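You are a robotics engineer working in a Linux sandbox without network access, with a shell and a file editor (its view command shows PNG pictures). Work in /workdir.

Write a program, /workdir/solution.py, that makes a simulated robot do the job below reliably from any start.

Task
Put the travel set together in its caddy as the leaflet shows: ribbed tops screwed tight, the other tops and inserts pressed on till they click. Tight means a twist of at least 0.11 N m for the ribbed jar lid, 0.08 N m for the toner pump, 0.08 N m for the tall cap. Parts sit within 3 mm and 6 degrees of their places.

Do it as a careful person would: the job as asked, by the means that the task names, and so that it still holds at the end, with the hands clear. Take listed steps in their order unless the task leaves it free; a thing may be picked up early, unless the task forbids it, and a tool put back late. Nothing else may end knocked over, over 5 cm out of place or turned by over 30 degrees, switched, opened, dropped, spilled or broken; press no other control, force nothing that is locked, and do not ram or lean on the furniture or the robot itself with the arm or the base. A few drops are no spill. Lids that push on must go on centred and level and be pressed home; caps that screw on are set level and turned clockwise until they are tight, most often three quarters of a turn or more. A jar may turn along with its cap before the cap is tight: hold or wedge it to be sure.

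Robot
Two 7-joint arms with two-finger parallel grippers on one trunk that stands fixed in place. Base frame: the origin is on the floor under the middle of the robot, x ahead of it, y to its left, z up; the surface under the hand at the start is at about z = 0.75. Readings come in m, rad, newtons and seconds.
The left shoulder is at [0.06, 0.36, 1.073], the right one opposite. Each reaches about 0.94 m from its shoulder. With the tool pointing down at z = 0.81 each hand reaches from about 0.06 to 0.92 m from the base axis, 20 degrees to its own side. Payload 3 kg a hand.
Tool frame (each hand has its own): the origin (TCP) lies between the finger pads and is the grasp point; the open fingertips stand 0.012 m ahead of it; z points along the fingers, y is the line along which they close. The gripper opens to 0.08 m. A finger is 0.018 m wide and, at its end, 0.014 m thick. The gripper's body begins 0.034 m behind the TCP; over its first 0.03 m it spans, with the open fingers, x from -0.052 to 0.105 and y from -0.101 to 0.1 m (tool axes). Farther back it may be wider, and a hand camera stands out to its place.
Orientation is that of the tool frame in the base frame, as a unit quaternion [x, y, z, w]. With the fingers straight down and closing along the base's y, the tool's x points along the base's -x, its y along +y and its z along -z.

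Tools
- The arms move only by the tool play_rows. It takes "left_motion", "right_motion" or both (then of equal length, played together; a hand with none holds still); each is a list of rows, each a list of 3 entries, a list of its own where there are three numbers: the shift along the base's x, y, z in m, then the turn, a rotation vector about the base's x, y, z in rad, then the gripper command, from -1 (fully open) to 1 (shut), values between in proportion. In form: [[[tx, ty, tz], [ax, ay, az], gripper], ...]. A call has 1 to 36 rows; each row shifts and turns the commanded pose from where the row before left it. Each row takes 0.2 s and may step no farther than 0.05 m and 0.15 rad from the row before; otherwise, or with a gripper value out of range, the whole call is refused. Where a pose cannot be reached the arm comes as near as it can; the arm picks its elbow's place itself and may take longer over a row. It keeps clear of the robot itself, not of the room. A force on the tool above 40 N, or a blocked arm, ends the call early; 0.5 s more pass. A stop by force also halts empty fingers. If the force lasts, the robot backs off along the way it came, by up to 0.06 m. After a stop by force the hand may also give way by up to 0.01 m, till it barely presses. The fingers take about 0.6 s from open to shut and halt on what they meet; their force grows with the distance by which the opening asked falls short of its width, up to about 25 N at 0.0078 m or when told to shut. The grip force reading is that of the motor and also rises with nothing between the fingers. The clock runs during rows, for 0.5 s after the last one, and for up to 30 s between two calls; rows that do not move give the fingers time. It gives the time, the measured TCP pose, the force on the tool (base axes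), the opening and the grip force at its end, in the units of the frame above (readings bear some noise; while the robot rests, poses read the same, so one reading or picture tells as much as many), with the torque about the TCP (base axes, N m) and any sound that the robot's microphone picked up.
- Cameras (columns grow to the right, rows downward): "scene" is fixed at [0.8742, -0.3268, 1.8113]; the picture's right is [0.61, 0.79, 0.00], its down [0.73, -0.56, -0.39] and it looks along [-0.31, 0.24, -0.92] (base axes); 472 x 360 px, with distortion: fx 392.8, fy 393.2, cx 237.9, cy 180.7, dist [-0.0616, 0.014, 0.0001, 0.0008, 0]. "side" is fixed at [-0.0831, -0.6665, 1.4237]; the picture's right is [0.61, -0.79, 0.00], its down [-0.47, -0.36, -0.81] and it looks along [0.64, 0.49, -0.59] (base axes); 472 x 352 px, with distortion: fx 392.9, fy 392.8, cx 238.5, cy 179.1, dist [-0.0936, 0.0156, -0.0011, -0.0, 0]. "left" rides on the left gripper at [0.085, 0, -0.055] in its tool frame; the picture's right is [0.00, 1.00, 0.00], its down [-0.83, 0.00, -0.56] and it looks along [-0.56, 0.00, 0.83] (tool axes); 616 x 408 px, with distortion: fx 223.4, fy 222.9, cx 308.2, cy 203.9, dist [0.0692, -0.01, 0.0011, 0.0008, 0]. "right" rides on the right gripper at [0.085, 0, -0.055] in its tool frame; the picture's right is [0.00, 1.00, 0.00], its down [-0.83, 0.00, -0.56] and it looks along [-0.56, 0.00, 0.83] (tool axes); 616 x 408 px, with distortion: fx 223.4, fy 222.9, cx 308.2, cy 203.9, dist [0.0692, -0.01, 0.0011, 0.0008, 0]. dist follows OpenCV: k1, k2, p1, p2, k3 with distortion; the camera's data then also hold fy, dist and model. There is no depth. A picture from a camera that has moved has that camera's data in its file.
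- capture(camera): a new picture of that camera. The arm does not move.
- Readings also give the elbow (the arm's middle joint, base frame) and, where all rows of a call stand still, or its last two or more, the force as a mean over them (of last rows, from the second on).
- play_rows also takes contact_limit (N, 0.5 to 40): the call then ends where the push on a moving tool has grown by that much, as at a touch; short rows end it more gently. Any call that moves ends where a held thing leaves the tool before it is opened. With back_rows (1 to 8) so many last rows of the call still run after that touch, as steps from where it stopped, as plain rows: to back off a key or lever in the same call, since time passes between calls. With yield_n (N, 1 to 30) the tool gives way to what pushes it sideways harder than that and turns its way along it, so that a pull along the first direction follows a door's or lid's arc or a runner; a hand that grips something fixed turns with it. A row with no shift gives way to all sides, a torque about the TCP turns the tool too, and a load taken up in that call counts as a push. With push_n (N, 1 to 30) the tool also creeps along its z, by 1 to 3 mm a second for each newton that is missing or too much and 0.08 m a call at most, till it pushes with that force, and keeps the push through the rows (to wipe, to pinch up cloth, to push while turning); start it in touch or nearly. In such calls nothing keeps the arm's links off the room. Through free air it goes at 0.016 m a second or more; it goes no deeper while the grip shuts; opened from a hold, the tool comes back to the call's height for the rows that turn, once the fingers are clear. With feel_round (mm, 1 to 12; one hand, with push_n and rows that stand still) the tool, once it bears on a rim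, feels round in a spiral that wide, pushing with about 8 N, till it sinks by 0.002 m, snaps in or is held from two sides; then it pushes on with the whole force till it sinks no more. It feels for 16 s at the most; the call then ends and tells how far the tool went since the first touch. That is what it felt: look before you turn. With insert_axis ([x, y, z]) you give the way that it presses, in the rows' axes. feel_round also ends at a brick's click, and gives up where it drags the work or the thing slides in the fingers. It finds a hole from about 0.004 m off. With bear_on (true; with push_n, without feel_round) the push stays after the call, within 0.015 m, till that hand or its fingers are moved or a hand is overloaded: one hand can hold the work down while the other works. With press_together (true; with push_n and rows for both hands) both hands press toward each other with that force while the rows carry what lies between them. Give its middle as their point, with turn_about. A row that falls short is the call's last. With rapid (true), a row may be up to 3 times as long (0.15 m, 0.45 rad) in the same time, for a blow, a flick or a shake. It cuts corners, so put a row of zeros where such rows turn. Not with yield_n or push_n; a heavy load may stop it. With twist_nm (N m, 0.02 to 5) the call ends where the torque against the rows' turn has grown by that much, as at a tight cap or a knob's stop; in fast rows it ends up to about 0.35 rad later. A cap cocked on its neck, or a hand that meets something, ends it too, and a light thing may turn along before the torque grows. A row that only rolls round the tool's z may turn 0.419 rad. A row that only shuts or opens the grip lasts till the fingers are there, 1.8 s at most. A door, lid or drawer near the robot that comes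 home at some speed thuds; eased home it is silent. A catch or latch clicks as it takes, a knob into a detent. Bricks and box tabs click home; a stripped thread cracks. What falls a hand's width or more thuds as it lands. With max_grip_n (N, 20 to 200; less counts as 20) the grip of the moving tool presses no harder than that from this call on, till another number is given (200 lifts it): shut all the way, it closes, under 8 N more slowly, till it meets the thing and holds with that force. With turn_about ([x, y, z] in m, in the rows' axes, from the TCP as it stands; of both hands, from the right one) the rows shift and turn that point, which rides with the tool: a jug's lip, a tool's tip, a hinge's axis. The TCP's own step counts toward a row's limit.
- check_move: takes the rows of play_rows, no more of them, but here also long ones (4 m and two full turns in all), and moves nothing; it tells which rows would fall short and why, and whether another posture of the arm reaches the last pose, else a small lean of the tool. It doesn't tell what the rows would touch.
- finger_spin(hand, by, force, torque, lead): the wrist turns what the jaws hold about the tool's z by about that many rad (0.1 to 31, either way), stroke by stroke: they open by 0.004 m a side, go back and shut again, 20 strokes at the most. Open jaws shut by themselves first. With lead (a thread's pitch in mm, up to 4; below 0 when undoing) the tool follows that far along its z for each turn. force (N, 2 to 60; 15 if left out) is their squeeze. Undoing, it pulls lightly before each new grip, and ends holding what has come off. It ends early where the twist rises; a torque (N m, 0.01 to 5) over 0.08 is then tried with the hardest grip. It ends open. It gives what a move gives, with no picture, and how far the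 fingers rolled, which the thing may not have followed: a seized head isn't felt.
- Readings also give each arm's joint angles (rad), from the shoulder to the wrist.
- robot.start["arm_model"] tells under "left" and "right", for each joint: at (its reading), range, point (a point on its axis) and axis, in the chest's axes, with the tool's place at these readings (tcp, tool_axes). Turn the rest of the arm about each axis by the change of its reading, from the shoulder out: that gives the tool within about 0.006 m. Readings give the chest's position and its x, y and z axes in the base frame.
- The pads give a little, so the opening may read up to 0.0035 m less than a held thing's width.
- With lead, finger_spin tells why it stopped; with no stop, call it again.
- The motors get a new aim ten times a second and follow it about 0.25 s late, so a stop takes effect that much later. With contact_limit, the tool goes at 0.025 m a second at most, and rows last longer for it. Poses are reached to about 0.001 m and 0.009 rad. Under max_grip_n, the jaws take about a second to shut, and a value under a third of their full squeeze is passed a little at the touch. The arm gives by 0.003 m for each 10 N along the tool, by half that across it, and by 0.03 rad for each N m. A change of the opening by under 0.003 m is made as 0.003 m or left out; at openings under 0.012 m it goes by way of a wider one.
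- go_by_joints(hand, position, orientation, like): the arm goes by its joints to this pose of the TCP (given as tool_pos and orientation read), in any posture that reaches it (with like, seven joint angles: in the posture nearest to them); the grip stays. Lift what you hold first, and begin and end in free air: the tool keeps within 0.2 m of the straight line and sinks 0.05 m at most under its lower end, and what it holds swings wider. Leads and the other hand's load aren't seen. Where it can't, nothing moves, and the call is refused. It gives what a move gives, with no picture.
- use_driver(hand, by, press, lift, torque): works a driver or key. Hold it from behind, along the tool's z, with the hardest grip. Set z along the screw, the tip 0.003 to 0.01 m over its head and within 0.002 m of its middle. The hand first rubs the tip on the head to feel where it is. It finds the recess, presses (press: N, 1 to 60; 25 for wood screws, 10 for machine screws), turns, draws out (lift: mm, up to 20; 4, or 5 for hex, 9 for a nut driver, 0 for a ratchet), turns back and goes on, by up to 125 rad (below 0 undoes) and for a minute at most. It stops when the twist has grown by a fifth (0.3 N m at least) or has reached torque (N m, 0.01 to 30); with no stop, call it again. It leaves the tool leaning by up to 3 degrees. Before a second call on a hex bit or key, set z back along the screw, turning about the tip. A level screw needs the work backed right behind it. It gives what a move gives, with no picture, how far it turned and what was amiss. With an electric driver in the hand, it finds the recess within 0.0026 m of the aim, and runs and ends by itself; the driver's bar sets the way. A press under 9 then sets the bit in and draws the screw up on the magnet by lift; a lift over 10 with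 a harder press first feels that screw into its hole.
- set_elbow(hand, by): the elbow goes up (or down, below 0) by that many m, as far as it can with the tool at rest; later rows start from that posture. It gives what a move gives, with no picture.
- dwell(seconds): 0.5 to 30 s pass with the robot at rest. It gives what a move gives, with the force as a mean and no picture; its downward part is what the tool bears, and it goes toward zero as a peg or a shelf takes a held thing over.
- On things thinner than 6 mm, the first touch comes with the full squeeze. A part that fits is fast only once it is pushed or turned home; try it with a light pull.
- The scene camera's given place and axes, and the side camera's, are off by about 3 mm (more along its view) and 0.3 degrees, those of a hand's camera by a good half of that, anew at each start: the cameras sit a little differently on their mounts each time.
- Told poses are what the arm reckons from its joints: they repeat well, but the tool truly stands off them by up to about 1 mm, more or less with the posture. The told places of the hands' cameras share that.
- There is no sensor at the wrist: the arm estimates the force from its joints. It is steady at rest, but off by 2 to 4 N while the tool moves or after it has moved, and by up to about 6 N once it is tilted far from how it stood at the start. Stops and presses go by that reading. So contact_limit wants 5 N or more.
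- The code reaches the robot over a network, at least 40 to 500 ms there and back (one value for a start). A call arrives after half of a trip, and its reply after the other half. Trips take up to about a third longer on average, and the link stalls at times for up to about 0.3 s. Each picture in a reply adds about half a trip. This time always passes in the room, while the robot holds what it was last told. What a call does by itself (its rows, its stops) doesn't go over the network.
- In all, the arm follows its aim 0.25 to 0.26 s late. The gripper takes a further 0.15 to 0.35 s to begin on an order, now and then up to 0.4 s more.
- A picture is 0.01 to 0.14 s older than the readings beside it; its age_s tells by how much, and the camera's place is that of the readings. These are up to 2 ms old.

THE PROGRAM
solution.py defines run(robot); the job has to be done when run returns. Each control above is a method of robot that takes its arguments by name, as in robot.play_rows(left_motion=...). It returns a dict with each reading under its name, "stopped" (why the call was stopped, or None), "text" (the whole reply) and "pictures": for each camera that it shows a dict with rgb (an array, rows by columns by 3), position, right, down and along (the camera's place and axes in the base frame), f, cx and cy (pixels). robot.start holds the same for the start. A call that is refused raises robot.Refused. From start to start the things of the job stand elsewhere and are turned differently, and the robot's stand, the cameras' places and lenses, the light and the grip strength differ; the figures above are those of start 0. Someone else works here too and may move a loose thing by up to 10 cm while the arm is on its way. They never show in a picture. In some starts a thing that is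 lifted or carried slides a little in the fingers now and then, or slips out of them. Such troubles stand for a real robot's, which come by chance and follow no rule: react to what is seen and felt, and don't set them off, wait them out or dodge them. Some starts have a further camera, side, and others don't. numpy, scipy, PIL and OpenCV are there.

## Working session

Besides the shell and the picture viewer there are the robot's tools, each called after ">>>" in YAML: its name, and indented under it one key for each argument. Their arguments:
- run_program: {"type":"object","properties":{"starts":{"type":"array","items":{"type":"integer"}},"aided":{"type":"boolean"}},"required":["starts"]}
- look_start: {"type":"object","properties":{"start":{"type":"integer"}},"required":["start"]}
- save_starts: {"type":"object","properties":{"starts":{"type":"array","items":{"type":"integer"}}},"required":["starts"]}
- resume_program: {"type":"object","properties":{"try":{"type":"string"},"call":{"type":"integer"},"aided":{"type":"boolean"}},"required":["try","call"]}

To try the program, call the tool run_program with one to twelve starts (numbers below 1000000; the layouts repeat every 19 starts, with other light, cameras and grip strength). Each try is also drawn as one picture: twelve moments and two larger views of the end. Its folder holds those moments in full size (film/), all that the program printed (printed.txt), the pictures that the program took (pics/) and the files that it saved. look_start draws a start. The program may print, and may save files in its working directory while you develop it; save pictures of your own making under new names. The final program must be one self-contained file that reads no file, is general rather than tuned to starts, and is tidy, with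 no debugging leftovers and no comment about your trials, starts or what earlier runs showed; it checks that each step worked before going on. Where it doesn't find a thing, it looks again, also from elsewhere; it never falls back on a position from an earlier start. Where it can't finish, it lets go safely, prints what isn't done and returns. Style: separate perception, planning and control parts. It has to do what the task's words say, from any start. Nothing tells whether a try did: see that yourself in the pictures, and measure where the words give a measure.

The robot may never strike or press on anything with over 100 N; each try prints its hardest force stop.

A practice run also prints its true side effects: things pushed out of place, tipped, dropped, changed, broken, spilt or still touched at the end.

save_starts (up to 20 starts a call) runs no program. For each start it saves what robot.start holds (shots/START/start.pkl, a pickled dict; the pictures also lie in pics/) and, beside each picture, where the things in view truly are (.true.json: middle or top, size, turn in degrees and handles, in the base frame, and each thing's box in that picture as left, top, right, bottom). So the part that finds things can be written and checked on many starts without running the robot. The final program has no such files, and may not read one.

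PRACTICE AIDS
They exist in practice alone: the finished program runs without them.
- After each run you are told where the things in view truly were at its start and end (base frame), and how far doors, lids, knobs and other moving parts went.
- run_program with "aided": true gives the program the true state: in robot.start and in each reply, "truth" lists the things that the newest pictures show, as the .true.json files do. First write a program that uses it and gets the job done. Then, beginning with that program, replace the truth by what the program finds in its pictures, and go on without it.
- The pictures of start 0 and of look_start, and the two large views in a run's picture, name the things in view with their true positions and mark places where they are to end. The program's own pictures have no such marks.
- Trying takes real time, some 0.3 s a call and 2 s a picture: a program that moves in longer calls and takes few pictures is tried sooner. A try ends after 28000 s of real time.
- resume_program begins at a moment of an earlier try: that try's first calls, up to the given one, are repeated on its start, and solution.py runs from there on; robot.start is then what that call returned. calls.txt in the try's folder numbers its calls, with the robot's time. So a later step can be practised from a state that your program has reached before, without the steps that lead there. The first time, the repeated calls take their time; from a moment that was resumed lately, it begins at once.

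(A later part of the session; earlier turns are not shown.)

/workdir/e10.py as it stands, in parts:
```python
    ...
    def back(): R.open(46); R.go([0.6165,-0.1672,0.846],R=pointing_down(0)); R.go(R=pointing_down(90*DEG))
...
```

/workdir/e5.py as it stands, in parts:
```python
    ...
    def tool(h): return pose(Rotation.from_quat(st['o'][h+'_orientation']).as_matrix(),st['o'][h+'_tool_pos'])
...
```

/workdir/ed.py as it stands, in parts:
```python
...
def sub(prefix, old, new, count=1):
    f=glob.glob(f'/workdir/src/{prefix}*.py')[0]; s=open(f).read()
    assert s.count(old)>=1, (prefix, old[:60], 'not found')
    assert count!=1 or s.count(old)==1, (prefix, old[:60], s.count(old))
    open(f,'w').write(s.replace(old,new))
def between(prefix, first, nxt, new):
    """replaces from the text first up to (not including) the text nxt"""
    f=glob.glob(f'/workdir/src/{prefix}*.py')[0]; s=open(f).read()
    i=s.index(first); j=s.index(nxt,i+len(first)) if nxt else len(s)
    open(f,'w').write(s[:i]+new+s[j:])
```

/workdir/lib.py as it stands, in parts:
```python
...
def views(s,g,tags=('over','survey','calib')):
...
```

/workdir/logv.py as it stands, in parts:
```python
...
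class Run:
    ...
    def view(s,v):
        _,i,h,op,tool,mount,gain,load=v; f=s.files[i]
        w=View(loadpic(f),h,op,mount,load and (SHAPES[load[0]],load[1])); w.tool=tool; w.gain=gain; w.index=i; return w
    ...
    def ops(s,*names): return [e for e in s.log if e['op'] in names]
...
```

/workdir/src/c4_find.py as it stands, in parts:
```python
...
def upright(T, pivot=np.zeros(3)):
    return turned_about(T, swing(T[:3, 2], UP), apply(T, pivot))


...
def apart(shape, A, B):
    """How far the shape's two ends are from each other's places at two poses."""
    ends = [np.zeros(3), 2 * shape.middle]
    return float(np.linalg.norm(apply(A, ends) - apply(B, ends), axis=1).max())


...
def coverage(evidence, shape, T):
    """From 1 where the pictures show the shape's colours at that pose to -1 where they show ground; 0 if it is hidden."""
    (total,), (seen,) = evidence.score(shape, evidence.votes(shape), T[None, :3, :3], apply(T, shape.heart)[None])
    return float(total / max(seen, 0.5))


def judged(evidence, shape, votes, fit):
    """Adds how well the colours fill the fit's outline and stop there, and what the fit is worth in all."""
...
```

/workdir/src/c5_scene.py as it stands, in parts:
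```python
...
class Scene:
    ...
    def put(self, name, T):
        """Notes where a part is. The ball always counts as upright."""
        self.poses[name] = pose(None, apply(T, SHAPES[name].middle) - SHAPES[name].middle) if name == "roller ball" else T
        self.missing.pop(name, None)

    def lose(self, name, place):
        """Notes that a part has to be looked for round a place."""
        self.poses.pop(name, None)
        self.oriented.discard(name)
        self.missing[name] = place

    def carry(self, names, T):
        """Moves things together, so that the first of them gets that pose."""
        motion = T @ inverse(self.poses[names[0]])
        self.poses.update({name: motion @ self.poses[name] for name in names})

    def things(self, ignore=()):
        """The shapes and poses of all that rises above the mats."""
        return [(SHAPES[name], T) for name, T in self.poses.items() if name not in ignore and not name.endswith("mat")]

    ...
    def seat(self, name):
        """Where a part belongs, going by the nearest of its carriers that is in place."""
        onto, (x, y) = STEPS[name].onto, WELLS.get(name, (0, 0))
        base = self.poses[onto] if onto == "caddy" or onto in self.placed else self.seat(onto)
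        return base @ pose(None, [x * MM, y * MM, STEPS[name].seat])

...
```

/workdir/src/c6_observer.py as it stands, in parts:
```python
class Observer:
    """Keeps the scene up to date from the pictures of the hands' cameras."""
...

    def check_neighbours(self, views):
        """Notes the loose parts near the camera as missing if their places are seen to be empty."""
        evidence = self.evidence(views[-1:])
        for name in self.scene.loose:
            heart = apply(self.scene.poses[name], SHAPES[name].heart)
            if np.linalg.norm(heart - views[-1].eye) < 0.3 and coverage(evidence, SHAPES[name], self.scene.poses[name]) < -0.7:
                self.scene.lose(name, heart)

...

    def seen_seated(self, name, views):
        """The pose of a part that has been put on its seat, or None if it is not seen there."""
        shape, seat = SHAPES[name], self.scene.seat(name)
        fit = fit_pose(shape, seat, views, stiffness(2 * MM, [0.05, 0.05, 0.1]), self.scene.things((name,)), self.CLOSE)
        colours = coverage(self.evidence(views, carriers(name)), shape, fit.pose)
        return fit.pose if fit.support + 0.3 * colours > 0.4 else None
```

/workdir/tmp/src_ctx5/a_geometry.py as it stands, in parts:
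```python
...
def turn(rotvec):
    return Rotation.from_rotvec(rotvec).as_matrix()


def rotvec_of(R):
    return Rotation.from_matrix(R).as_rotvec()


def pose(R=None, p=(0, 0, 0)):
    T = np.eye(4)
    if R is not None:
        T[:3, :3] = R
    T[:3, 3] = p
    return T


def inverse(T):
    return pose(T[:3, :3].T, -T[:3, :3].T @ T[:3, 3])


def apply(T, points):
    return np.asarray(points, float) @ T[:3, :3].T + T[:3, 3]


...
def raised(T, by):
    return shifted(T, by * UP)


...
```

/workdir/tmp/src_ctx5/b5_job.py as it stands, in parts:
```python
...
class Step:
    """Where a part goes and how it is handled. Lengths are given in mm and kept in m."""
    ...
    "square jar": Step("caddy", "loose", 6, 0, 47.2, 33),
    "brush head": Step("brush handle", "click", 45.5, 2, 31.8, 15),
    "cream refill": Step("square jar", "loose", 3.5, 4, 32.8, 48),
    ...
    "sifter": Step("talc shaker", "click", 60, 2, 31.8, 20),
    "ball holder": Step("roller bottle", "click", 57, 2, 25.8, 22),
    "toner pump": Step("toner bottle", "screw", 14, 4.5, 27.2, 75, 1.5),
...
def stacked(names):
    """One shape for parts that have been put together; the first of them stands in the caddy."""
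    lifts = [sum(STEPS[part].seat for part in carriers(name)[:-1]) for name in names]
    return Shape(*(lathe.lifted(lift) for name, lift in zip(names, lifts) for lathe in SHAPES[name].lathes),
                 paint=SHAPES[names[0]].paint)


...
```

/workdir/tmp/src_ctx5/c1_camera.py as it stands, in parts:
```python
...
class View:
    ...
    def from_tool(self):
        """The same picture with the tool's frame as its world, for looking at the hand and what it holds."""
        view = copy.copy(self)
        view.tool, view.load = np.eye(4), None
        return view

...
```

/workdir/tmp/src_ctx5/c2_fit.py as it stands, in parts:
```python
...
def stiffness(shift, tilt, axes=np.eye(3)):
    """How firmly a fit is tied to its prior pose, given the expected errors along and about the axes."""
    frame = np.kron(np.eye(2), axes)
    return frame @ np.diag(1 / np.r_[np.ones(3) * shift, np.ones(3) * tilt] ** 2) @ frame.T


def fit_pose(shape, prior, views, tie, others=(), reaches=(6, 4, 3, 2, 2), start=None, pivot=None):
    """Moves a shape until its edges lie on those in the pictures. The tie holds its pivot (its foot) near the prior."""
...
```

```bash
cd /workdir; cat > t.py <<'EOF'
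from logv import *
R=Run('29_11')
print([(e['call'],round(np.linalg.det(e['before']['caddy'][:3,:3]),4)) for e in R.ops('follow_socket')][-12:])
EOF
python t.py; cat ed.py; cat t_mock.py; cat mock_all.sh; cp -r src tmp/src_ctx7
```

```text
[(254, np.float64(1.0)), (261, np.float64(1.0)), (281, np.float64(1.0)), (288, np.float64(1.0)), (295, np.float64(0.9999)), (316, np.float64(0.9996)), (323, np.float64(0.9987)), (330, np.float64(0.9962)), (351, np.float64(0.9885)), (438, np.float64(0.966)), (443, np.float64(0.9013)), (446, np.float64(0.7322))]
import glob
def sub(prefix, old, new, count=1):
    f=glob.glob(f'/workdir/src/{prefix}*.py')[0]; s=open(f).read()
    assert s.count(old)>=1, (prefix, old[:60], 'not found')
    assert count!=1 or s.count(old)==1, (prefix, old[:60], s.count(old))
    open(f,'w').write(s.replace(old,new))
def between(prefix, first, nxt, new):
    """replaces from the text first up to (not including) the text nxt"""
    f=glob.glob(f'/workdir/src/{prefix}*.py')[0]; s=open(f).read()
    i=s.index(first); j=s.index(nxt,i+len(first)) if nxt else len(s)
    open(f,'w').write(s[:i]+new+s[j:])
"""Control flow and routes against a kinematic mock of the robot; perception is replaced by the stored survey."""
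from lib import *
use('a_','b1','b2','b3','b4','b5','c1','c2','c3','c4','c5','c6','d1','d2','e1','e2')
import types
class Refused(Exception): pass
class Fake:
    Refused=Refused
    def __init__(s,start):
        s.start=start; s.K={h:Kinematics(start['arm_model'][h],pose(np.array(start['chest axes']).T,start['chest position'])) for h in HANDS}
        s.q={h:np.array(start[h+'_joint angles']) for h in HANDS}; s.w={h:0.08 for h in HANDS}; s.held={h:0 for h in HANDS}; s.t=0; s.pics=0; s.jumps=0; s.turned=0; s.bad=[]
        s.start={**start,**s.reply()}
    def reply(s,**k):
        o=dict(stopped=None,time_s=s.t)
        for h in HANDS:
            T=s.K[h].tools(s.q[h])[0]; o.update({h+'_tool_pos':T[:3,3],h+'_orientation':Rotation.from_matrix(T[:3,:3]).as_quat(),h+'_joint angles':s.q[h],h+'_wrist_force':[0,0,0],h+'_width':s.w[h],h+'_torque':[0,0,0],h+'_grasp_force':25})
        return {**o,**k}
    def play_rows(s,**k):
        h='left' if 'left_motion' in k else 'right'; rows=k[h+'_motion']; assert 1<=len(rows)<=36; T=s.K[h].tools(s.q[h])[0]; extra={}; s.t+=0.8
        for d,w,g in rows:
            assert np.linalg.norm(d)<=0.05 and np.linalg.norm(w)<=0.15 and -1<=g<=1,(d,w,g)
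            T=pose(turn(w)@T[:3,:3],T[:3,3]+d); (q,),(ok,)=s.K[h].solve(T,s.q[h],False,8); s.q[h]=q; s.t+=max(0.2,np.linalg.norm(d)/0.025*('contact_limit' in k))
            if not ok: s.bad.append('unreach %s %s %s %s'%(h,T[:3,3].round(2),q.round(2),[x for x in k if 'motion' not in x]))
            if g<1: s.held[h]=0
            s.w[h]=max(0.04*(1-g),s.held[h])
            if 'twist_nm' in k:
                s.turned-=w[2]
                if s.turned>2*np.pi*STEPS[s.job.arms[h].load].turns: extra['stopped']='twist'; break
        if k.get('contact_limit',0)>10: extra['heard']='snap'; s.turned=0
        if k.get('contact_limit',0)==TOUCH: s.turned=0
        return s.reply(**extra)
    def go_by_joints(s,hand,position,orientation,like):
        (q,),(ok,)=s.K[hand].solve(pose(Rotation.from_quat(orientation).as_matrix(),position),np.array(like),False,20)
        if not ok: raise Refused()
        s.t+=0.8+2*np.abs(q-s.q[hand]).max(); s.q[hand]=q; s.jumps+=1; return s.reply()
def sim(s,D=None,quiet=False):
    D=D or {n:v[0] for n,v in pickle.load(open(f'tmp/det{s}.pkl','rb')).items()}; R=Fake(pickle.load(open(f'shots/{s%19}/start.pkl','rb'))); J=R.job=Assembler(R); S=J.scene; out=[]; t0=time.time()
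    def look(a): R.pics+=1; R.t+=0.5; return types.SimpleNamespace(eye=apply(a.tool,CAMERA_MOUNT[:3,3]))
    hold=Arm.hold
    def held(a,name,grip): R.held[a.hand]=grip.width; return hold(a,name,grip)
    for a in J.arms.values(): a.look=types.MethodType(look,a); a.calibrate=lambda v:None; a.hold=types.MethodType(held,a)
    def fixtures(v): S.poses.update({n:D[n] for n in FIXTURES}); S.table,S.bare=pickle.load(open(f'tmp/bare{s}.pkl','rb')); return True
    def parts(names,views,c,r):
        if len(views)<6: out.append('%d views'%len(views))
        for n in names: S.put(n,D[n])
    O=J.observer; O.find_fixtures=fixtures; O.find_parts=parts; O.confirm=O.follow_socket=lambda *a:True; O.check_neighbours=lambda *a:None; O.orient=lambda n,v:S.oriented.add(n); O.grip_seen=lambda n,held,v:held; O.seen_seated=lambda n,v:S.seat(n)
    carry=J.carry_out
    def carry_out(p):
        a=tilt_of(S.poses[p.name]); start=S.poses[p.name][:3,3]; room=J.planner.room(p.tool[None],hull(p.grip.width+FINGER_PLAY,standoff(p.name)),(p.name,))[0]; t=R.t; carry(p)
        if p.goals.kind!='seat': out.append('%s:%s %.0f>%.0f%s w%.0f %.0fcm'%(p.name,p.hand[0],a/DEG,tilt_of(S.poses[p.name])/DEG,p.goals.kind[0],p.grip.width*1000,100*np.linalg.norm(S.poses[p.name][:3,3]-start)))
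        if room<2*MM: out.append('tight %s %.1f'%(p.name,room*1000))
        if R.t-t>90: out.append('slow %s %.0f'%(p.name,R.t-t))
    J.carry_out=carry_out; globals()['print']=lambda *a,**k: out.append(' '.join(map(str,a)).upper())
    try: J.work(); [J.park(a) for a in J.arms.values()]
    except Setback as x: out.append('STOP %s'%x)
    finally: del globals()['print']
    left=[n for n in STEPS if n not in S.placed]
    print(s,'cpu %.0f t %.0f pics %d jumps %d'%(time.time()-t0,R.t,R.pics,R.jumps),'LEFT %s'%left if left else '',R.bad[:1] or '',' | '.join(out),flush=True)
if __name__=='__main__':
    for s in (list(map(int,sys.argv[1:])) or STARTS): sim(s)
export OMP_NUM_THREADS=1 OPENBLAS_NUM_THREADS=1
(python t_mock.py 0 2 3 4 5 7 9 10 11 12 > tmp/o1 2>&1 &  python t_mock.py 13 14 15 16 17 18 20 25 27 > tmp/o2 2>&1; wait); cat tmp/o1 tmp/o2 | cut -c1-520
```

```bash
cd /workdir; cat > t.py <<'EOF'
from ed import *
sub('a_','''def inverse(T):''','''def rigid(T):
    """The pose without the rounding errors that have gathered in its axes."""
    return pose(Rotation.from_matrix(T[:3, :3]).as_matrix(), T[:3, 3])


def inverse(T):''')
sub('c5','''SHAPES[name].middle) if name == "roller ball" else T
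''','''SHAPES[name].middle) if name == "roller ball" else rigid(T)
''')
sub('c5','{name: motion @ self.poses[name] for name in names}','{name: rigid(motion @ self.poses[name]) for name in names}')
sub('b5','Step("brush handle", "click", 45.5, 2, 31.8, 15)','Step("brush handle", "click", 45.5, 6.5, 31.2, 15)')
sub('b5','Step("roller bottle", "click", 57, 2, 25.8, 22)','Step("roller bottle", "click", 57, 5.5, 25.8, 22)')
between('c6','    def check_neighbours','    def seen_seated','''    def check_neighbours(self, views, but=None):
        """Notes the loose parts near the camera as missing if their places are seen to be empty."""
        evidence = self.evidence(views[-1:])
        for name in set(self.scene.loose) - {but}:
            heart = apply(self.scene.poses[name], SHAPES[name].heart)
            if np.linalg.norm(heart - views[-1].eye) < 0.3 and coverage(evidence, SHAPES[name], self.scene.poses[name]) < -0.7:
                self.scene.lose(name, heart)

    def follow(self, names, shape, prior, views, others, play):
        """Measures an upright thing that is about so near its prior pose, and moves those that ride on it along.

        Tells whether it was seen."""
        tie = stiffness([play, play, 0.7 * MM], [0.001, 0.001, 0.1])
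        fits = [fit_pose(shape, prior, views, tie, others, reaches) for reaches in (self.CLOSE, self.CLOSE[3:])]
        fit = max(fits, key=lambda fit: fit.support - 0.05 * apart(shape, fit.pose, prior) / play)
        seen = fit.support > 0.33 and fit.points > 20 and apart(shape, fit.pose, prior) < 4 * play
        if seen:
            self.scene.carry(names, fit.pose)
        return seen

    def follow_fixture(self, name, riders, floor, views):
        T = upright(self.scene.poses[name])
        return self.follow((name, *riders), SHAPES[name], raised(T, floor - T[2, 3]), views, self.scene.things((name,)), 3 * MM)

    def follow_caddy(self, views):
        return self.follow_fixture("caddy", self.scene.placed, TABLE, views)

    def follow_socket(self, name, kind, views):
        """Measures where the socket of a part is now, and tells whether it was seen."""
        scene, stack = self.scene, self.scene.stack(name)
        if kind == "stand":
            return self.follow_fixture("pump stand", (), MAT, views)
        if not self.follow_caddy(views) or not stack:
            return self.follow_caddy(views)
        prior = pose(upright(scene.poses[stack[0]])[:3, :3], scene.seat(stack[0])[:3, 3])
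        return self.follow(stack, stacked(stack), prior, views, scene.things(stack), 1.2 * MM)

    def grip_seen(self, name, held, view):
        """The pose of a held part in the tool frame. It may have slid, or swung about the line between the pads."""
        shape, close_up, bare = SHAPES[name], view.from_tool(), copy.copy(view)
        bare.load = None
        evidence = self.evidence([bare])
        votes, down = evidence.votes(shape), -view.tool[2, :3] * [1, 0, 1]

        def rated(T, swing):
            tie = stiffness([2 * MM, 0.2 * MM, 3 * MM], [0.003, swing, 0.003])
            fit = fit_pose(shape, T, [close_up], tie, (), (12, *self.CLOSE), pivot=inverse(T)[:3, 3])
            fit.pose = view.tool @ fit.pose
            return judged(evidence, shape, votes, fit)

        best = rated(held, 0.003)
        swings = [0] if name == "roller ball" else range(-75, 76, 15)
        fits = [rated(pose(turn([0, angle * DEG, 0]), slide * down) @ held, 0.15) for angle in swings for slide in (0, 7 * MM)]
        other = max(fits, key=lambda fit: fit.worth)
        self.debug = best, other
        if other.worth > best.worth + 0.2 and apart(shape, other.pose, view.tool @ held) > 3 * MM:
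            best = other
        seen = inverse(view.tool) @ best.pose
        return seen if best.support > 0.3 and apart(shape, seen, held) > 1.3 * MM else held

''')
sub('c6','''        if not self.follow_caddy(views) or not stack:
            return self.follow_caddy(views)
''','''        caddy_seen = self.follow_caddy(views)
        if not (stack and caddy_seen):
            return caddy_seen
''')
EOF
python t.py; cat > t_grip.py <<'EOF'
from logv import *
rng=np.random.default_rng(1)
def cases(runs,per=1):
    for r in runs:
        R=Run(r); n0={}
        for e in R.ops('grip_seen'):
            n=e['args'][0]; n0[n]=n0.get(n,0)+1
            if n0[n]<=per: 
                w=e['args'][2]; yield r,e,n,R.view(w[-1] if isinstance(w,list) else w),R.scene(e)
def show(S,A,B): return '%.1fmm %+.0fd'%(apart(S,A,B)*1000,rotvec_of(A[:3,:3]@B[:3,:3].T)[1]/DEG)
if __name__=='__main__':
  for r,e,n,v,S in cases(sys.argv[1:],2):
    O=Observer(S); held=e['args'][1]; sh=SHAPES[n]; t=time.time()
    g=O.grip_seen(n,held,v); a,b=O.debug; back=inverse(v.tool)
    s='%s %d %-13s plain %.2f/%.2f %s other %.2f/%.2f %s -> %s %.1fs |'%(r,e['call'],n,a.support,a.worth,show(sh,back@a.pose,held),b.support,b.worth,show(sh,back@b.pose,held),show(sh,g,held),time.time()-t)
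    for ang,sl in ((0,3),(7,0),(-25,4),(0,9)):
        wrong=inverse(pose(turn([0,ang*DEG,0]),[0,0,sl*MM]))@held
        s+=' [%s]'%show(sh,O.grip_seen(n,wrong,v),held)
    print(s,flush=True)
EOF
export OMP_NUM_THREADS=1; (python t_grip.py 29_4 29_13 29_0 > tmp/o1 2>&1 & python t_grip.py 29_7 29_11 29_3 > tmp/o2 2>&1; wait); cat tmp/o1 tmp/o2
```

```text
29_4 38 brush handle  plain 0.78/1.51 0.2mm +0d other 0.84/1.61 0.7mm +1d -> 0.0mm +0d 0.3s | [0.8mm +0d] [0.7mm +1d] [3.4mm -3d] [0.8mm +1d]
29_4 54 brush handle  plain 0.38/0.63 1.7mm -0d other 0.80/1.45 21.7mm -35d -> 21.7mm -35d 0.3s | [21.6mm -35d] [21.8mm -34d] [20.3mm -38d] [18.1mm -39d]
29_13 38 lip balm      plain 0.78/1.81 0.1mm +0d other 0.81/1.85 1.0mm +1d -> 0.0mm +0d 0.3s | [0.1mm +0d] [0.9mm +1d] [1.9mm +1d] [0.5mm +0d]
29_13 72 square jar    plain 0.68/1.64 0.1mm +0d other 0.70/1.68 0.4mm +1d -> 0.0mm +0d 0.4s | [0.1mm +0d] [2.8mm -7d] [0.4mm +1d] [0.3mm +1d]
29_13 88 cream refill  plain 0.72/1.69 0.5mm +0d other 0.83/1.81 1.0mm +2d -> 0.0mm +0d 0.3s | [0.5mm +0d] [0.9mm +2d] [0.9mm +2d] [1.1mm +2d]
29_13 104 balm cap      plain 0.80/2.03 0.5mm +0d other 0.89/2.16 0.5mm +1d -> 0.0mm +0d 0.2s | [0.7mm +0d] [2.3mm -7d] [0.8mm +1d] [0.6mm +1d]
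29_13 120 jar lid       plain 0.79/1.89 0.5mm +0d other 0.87/1.99 0.7mm +1d -> 0.0mm +0d 0.3s | [0.5mm +0d] [2.3mm -7d] [0.7mm +1d] [0.7mm +1d]
29_13 127 jar lid       plain 0.82/1.92 0.4mm +0d other 0.87/2.00 0.6mm +1d -> 0.0mm +0d 0.3s | [0.4mm +0d] [2.3mm -7d] [0.7mm +1d] [0.6mm +1d]
29_13 204 talc shaker   plain 0.47/1.04 0.2mm +0d other 0.56/1.19 2.2mm +2d -> 0.0mm +0d 0.4s | [3.0mm +0d] [8.0mm -7d] [9.8mm -9d] [13.7mm -13d]
29_13 222 talc shaker   plain 0.73/1.69 0.2mm -0d other 0.74/1.71 0.4mm -0d -> 0.0mm +0d 0.3s | [1.4mm +0d] [0.4mm -0d] [5.8mm +6d] [6.6mm +0d]
29_13 238 roller bottle plain 0.66/1.62 0.2mm +0d other 0.70/1.68 0.4mm +1d -> 0.0mm +0d 0.4s | [0.2mm +0d] [0.4mm +1d] [0.4mm +1d] [0.4mm +1d]
29_13 255 toner bottle  plain 0.75/1.78 0.5mm +0d other 0.76/1.78 0.3mm +0d -> 0.0mm +0d 0.4s | [0.6mm +0d] [0.3mm +0d] [0.7mm +0d] [0.4mm +0d]
29_13 274 sifter        plain 0.68/1.22 1.6mm -0d other 0.71/1.26 1.3mm -1d -> 1.6mm -0d 0.3s | [1.7mm -0d] [2.5mm -7d] [3.9mm +4d] [3.7mm +4d]
29_13 291 ball holder   plain 0.54/1.07 1.2mm +0d other 0.54/1.07 1.1mm +0d -> 0.0mm +0d 0.3s | [1.0mm +0d] [3.4mm -7d] [1.5mm +0d] [1.9mm +5d]
29_13 298 ball holder   plain 0.50/1.00 1.2mm +0d other 0.49/1.02 1.6mm +5d -> 0.0mm +0d 0.3s | [0.8mm +0d] [2.7mm -7d] [4.1mm +3d] [1.6mm +5d]
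29_0 38 brush handle  plain 0.59/1.62 0.2mm -0d other 0.70/1.80 3.1mm +3d -> 0.0mm +0d 0.3s | [3.0mm +3d] [3.2mm +3d] [2.6mm -4d] [3.0mm +3d]
29_0 45 brush handle  plain 0.60/1.64 0.2mm -0d other 0.70/1.81 3.0mm +3d -> 0.0mm +0d 0.3s | [0.1mm -0d] [3.1mm +3d] [2.7mm -4d] [2.9mm +3d]
29_0 62 lip balm      plain 0.73/1.72 0.2mm +0d other 0.78/1.81 1.1mm +1d -> 0.0mm +0d 0.3s | [0.3mm +0d] [0.9mm +1d] [0.4mm +1d] [0.9mm +1d]
29_0 82 square jar    plain 0.67/1.70 0.3mm +0d other 0.67/1.69 0.7mm +1d -> 0.0mm +0d 0.4s | [0.3mm +0d] [2.6mm -7d] [1.4mm +3d] [1.2mm +3d]
29_0 100 brush head    plain 0.76/1.80 1.1mm +0d other 0.76/1.81 1.2mm +1d -> 0.0mm +0d 0.3s | [1.0mm +0d] [1.9mm -7d] [1.0mm +0d] [1.1mm +1d]
29_0 109 brush head    plain 0.74/1.62 1.0mm +0d other 0.74/1.63 1.0mm +1d -> 0.0mm +0d 0.3s | [0.9mm +0d] [1.9mm -7d] [1.0mm +1d] [1.1mm +2d]
29_7 40 brush handle  plain 0.58/1.62 1.7mm +0d other 0.73/1.88 2.8mm +3d -> 1.7mm +0d 0.3s | [2.5mm +3d] [2.7mm +3d] [2.4mm +3d] [2.6mm +3d]
29_7 58 lip balm      plain 0.78/1.75 0.6mm +0d other 0.82/1.84 1.7mm +1d -> 0.0mm +0d 0.3s | [0.3mm +0d] [1.8mm +1d] [2.3mm +2d] [1.5mm +1d]
29_7 75 square jar    plain 0.73/1.68 0.2mm +0d other 0.74/1.67 0.3mm +1d -> 0.0mm +0d 0.4s | [0.2mm +0d] [2.9mm -7d] [0.6mm +1d] [0.3mm +1d]
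29_7 91 brush head    plain 0.70/1.61 1.5mm +0d other 0.68/1.58 1.7mm +1d -> 1.5mm +0d 0.3s | [1.7mm +0d] [1.9mm -7d] [1.8mm +1d] [1.8mm +1d]
29_7 98 brush head    plain 0.70/1.40 0.2mm -0d other 0.70/1.40 0.3mm +0d -> 0.0mm +0d 0.3s | [0.4mm -0d] [1.7mm -7d] [5.3mm +10d] [0.4mm +0d]
29_11 38 brush handle  plain 0.83/1.93 1.1mm -0d other 0.83/1.93 1.1mm -0d -> 0.0mm +0d 0.3s | [1.0mm -0d] [1.1mm -0d] [2.7mm -5d] [1.0mm -0d]
29_11 53 brush handle  plain 0.65/1.66 0.1mm -0d other 0.77/1.87 2.8mm +3d -> 0.0mm +0d 0.3s | [2.7mm +0d] [2.8mm +3d] [3.1mm +3d] [2.7mm +3d]
29_11 70 lip balm      plain 0.81/1.73 0.6mm +0d other 0.82/1.76 0.9mm +0d -> 0.0mm +0d 0.3s | [0.5mm +0d] [0.7mm +0d] [2.6mm +1d] [0.7mm +0d]
29_11 87 square jar    plain 0.71/1.62 0.4mm -0d other 0.72/1.64 0.9mm +1d -> 0.0mm +0d 0.4s | [0.4mm -0d] [2.7mm -7d] [1.0mm +1d] [0.9mm +1d]
29_11 104 brush head    plain 0.69/1.66 1.4mm +0d other 0.70/1.68 1.5mm +1d -> 1.4mm +0d 0.3s | [1.5mm +0d] [1.9mm -7d] [1.5mm +1d] [1.5mm +1d]
29_11 111 brush head    plain 0.70/1.69 1.4mm +0d other 0.71/1.70 1.5mm +1d -> 1.4mm +0d 0.3s | [1.5mm +0d] [1.9mm -7d] [1.5mm +1d] [1.5mm +1d]
29_11 438 cream refill  plain 0.59/1.08 1.5mm +0d other 0.82/1.48 1.3mm +2d -> 1.5mm +0d 0.3s | [1.5mm +2d] [1.3mm +2d] [1.3mm +2d] [1.8mm +1d]
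29_11 547 talc shaker   plain 0.70/1.61 0.1mm +0d other 0.70/1.59 0.1mm +0d -> 0.0mm +0d 0.4s | [1.7mm -0d] [1.5mm +2d] [1.7mm +2d] [1.6mm -0d]
29_3 38 brush handle  plain 0.62/1.60 1.6mm +0d other 0.79/1.88 1.9mm +3d -> 1.6mm +0d 0.3s | [1.8mm +3d] [2.0mm +3d] [3.2mm +0d] [1.8mm +3d]
29_3 55 lip balm      plain 0.78/1.60 0.1mm +0d other 0.83/1.72 1.3mm +1d -> 0.0mm +0d 0.3s | [0.1mm +0d] [1.2mm +1d] [2.0mm +1d] [0.8mm +1d]
29_3 62 lip balm      plain 0.77/1.58 0.1mm +0d other 0.81/1.66 1.4mm +1d -> 0.0mm +0d 0.3s | [0.2mm +0d] [1.1mm +1d] [0.3mm +0d] [0.6mm +1d]
29_3 84 square jar    plain 0.73/1.65 0.5mm -0d other 0.73/1.63 0.4mm +1d -> 0.0mm +0d 0.4s | [0.4mm -0d] [3.2mm -7d] [0.5mm +1d] [0.4mm +1d]
29_3 100 brush head    plain 0.74/1.71 0.2mm +0d other 0.72/1.67 1.0mm +3d -> 0.0mm +0d 0.3s | [0.2mm +0d] [1.8mm -7d] [2.5mm +8d] [1.1mm +3d]
29_3 107 brush head    plain 0.72/1.69 0.4mm +0d other 0.74/1.73 0.5mm +1d -> 0.0mm +0d 0.3s | [0.2mm +0d] [1.8mm -7d] [7.4mm +21d] [2.1mm +6d]
```

```bash
cd /workdir && wc -l src/*.py z_dev.py
```

```text
   131 src/a_geometry.py
   186 src/b1_shapes.py
    71 src/b2_parts.py
    11 src/b3_gripper.py
    27 src/b4_colours.py
    59 src/b5_job.py
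   103 src/c1_camera.py
   126 src/c2_fit.py
   180 src/c3_search.py
   171 src/c4_find.py
   112 src/c5_scene.py
   148 src/c6_observer.py
   114 src/d1_kinematics.py
   409 src/d2_planner.py
   129 src/e1_arm.py
   379 src/e2_assembler.py
    54 z_dev.py
  2410 total
```

```bash
cd /workdir && cat src/e1_arm.py
```

```text
# ======================================================================================================================
# Control
# ======================================================================================================================

ROWS_PER_CALL = 36
GIVE = 0.4 * MM  # how far the arm gives for each newton along the tool
TOUCH = 7


class Setback(Exception):
    """A step did not go as planned, so the next one has to be planned anew."""


class Slip(Setback):
    """A held part has left the fingers."""


class Arm:
    """One arm with its gripper and its camera. Moves are reckoned from its aim, the pose that it was last told."""

    def __init__(self, robot, hand):
        self.robot, self.hand = robot, hand
        self.mount, self.gain, self.offsets = CAMERA_MOUNT, np.ones(3, np.float32), []
        self.load = self.grip = None
        self.opening, self.clicked, self.parked = 0.08, False, False
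        self.read(robot.start)
        self.aim = self.tool

    @property
    def boxes(self):
        return hull(self.width, 0, self.load, self.grip)

    def read(self, reply):
        self.tool = pose(Rotation.from_quat(reply[f"{self.hand}_orientation"]).as_matrix(), reply[f"{self.hand}_tool_pos"])
        self.posture = np.array(reply[f"{self.hand}_joint angles"])
        self.force = np.array(reply[f"{self.hand}_wrist_force"])
        self.width, self.stopped = reply[f"{self.hand}_width"], reply.get("stopped")
        self.clicked |= "snap" in str(reply.get("heard"))
        if self.load and self.width < self.grip.width - 6 * MM:
            raise Slip(f"the {self.load} slipped out of the {self.hand} hand")

    def look(self):
        """A picture from the hand's camera, whose told place is brought in line with the tool's readings."""
        picture = self.robot.capture(camera=self.hand)["pictures"][self.hand]
        view = View(picture, self.hand, self.width, self.mount, self.load and (SHAPES[self.load], self.grip.pose))
        self.offsets.append(self.tool[:3, 3] - view.tool[:3, 3])
        view.tool, view.gain = shifted(view.tool, np.mean(self.offsets, 0)), self.gain
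        return view

    def calibrate(self, views):
        """Learns the camera's place and colours from pictures of the mats taken with the fingers wide open."""
        mount, support = find_mount(views)
        self.mount, self.gain = mount if support > 0.3 else self.mount, colour_gain(views)
        for view in views:
            view.recalibrate(self.mount, self.gain)

    def play(self, poses, **options):
        """Plays a row from each pose to the next, and tells whether the arm got through without a stop."""
        rows = [[(B[:3, 3] - A[:3, 3]).tolist(), rotvec_of(B[:3, :3] @ A[:3, :3].T).tolist(), 1 - self.opening / 0.04]
                for A, B in itertools.pairwise(poses)]
        self.stopped = None
        try:
            while rows and not self.stopped:
                call, rows = rows[:ROWS_PER_CALL], rows[ROWS_PER_CALL:]
                self.read(self.robot.play_rows(**{f"{self.hand}_motion": call}, **options))
        finally:
            self.aim = self.aim_after(poses, options.get("push_n"))
        return not self.stopped

    def aim_after(self, poses, push):
        """A stop leaves the aim where the tool is, and a push below that. In free air it is drawn toward the readings,
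        which scatter about it."""
        goal, gap = poses[-1], poses[-1][:3, 3] - self.tool[:3, 3]
        if self.stopped or np.linalg.norm(gap) > 12 * MM or turn_between(goal, self.tool) > 3 * DEG:
            return self.tool
        if push:
            return raised(goal, -gap[2] - GIVE * push)
        free = self.force[2] < 4 and differ(poses[0], goal)
        return blend(goal, self.tool, free * (0.3 if np.linalg.norm(gap) < 2 * MM else 0.7))

    def move(self, *corners, step=0.04, **options):
        """Moves straight from corner to corner, with a pause at each so as not to cut it."""
        legs = [waypoints(ends, step, 0.14) for ends in itertools.pairwise([self.aim, *corners]) if differ(*ends)]
        return self.play([T for leg in legs for T in leg] or [self.aim], **options)

    def swing(self, goal, posture):
        """Goes to a pose by the joints, and tells whether the robot agreed to."""
        try:
            self.read(self.robot.go_by_joints(hand=self.hand, position=goal[:3, 3].tolist(), like=posture.tolist(),
                                              orientation=Rotation.from_matrix(goal[:3, :3]).as_quat().tolist()))
        except self.robot.Refused:
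            return False
        self.aim = self.tool
        return True

    def set_opening(self, opening):
        self.opening = opening
        self.play([self.aim] * 3)

    def hold(self, name, grip):
        """Shuts the fingers on a part, and tells whether they met something of its width."""
        self.set_opening(0.0)
        if abs(self.width - grip.width + 0.5 * MM) < 3 * MM:
            self.load, self.grip = name, grip
        return self.load is not None

    def let_go(self):
        self.load = None
        self.set_opening(min(self.grip.width + FINGER_PLAY, 0.08))

    def ease(self):
        """Takes the push off that a contact has left."""
        rise = max(self.tool[2, 3] - self.aim[2, 3], GIVE * self.force[2] * (self.force[2] > 4))
        if rise > MM:
            self.move(raised(self.aim, rise))

    def press(self, force, gap=0.0):
        """Presses straight down with about that force on something that is a gap away."""
        self.move(raised(self.aim, -gap - 1.3 * GIVE * force), step=MM, contact_limit=force)
        self.ease()

    def twist(self, angle, axis, step, **options):
        """Turns the tool about the vertical through a point, and tells by how much it did."""
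        start = self.aim
        angles = np.linspace(0, angle, int(np.ceil(abs(angle) / step)) + 1)
        self.play([turned_about(start, part * UP, axis) for part in angles], **options)
        return angle / 2 + wrapped(heading(self.aim[:3, 1]) - heading(start[:3, 1]) - angle / 2)
```

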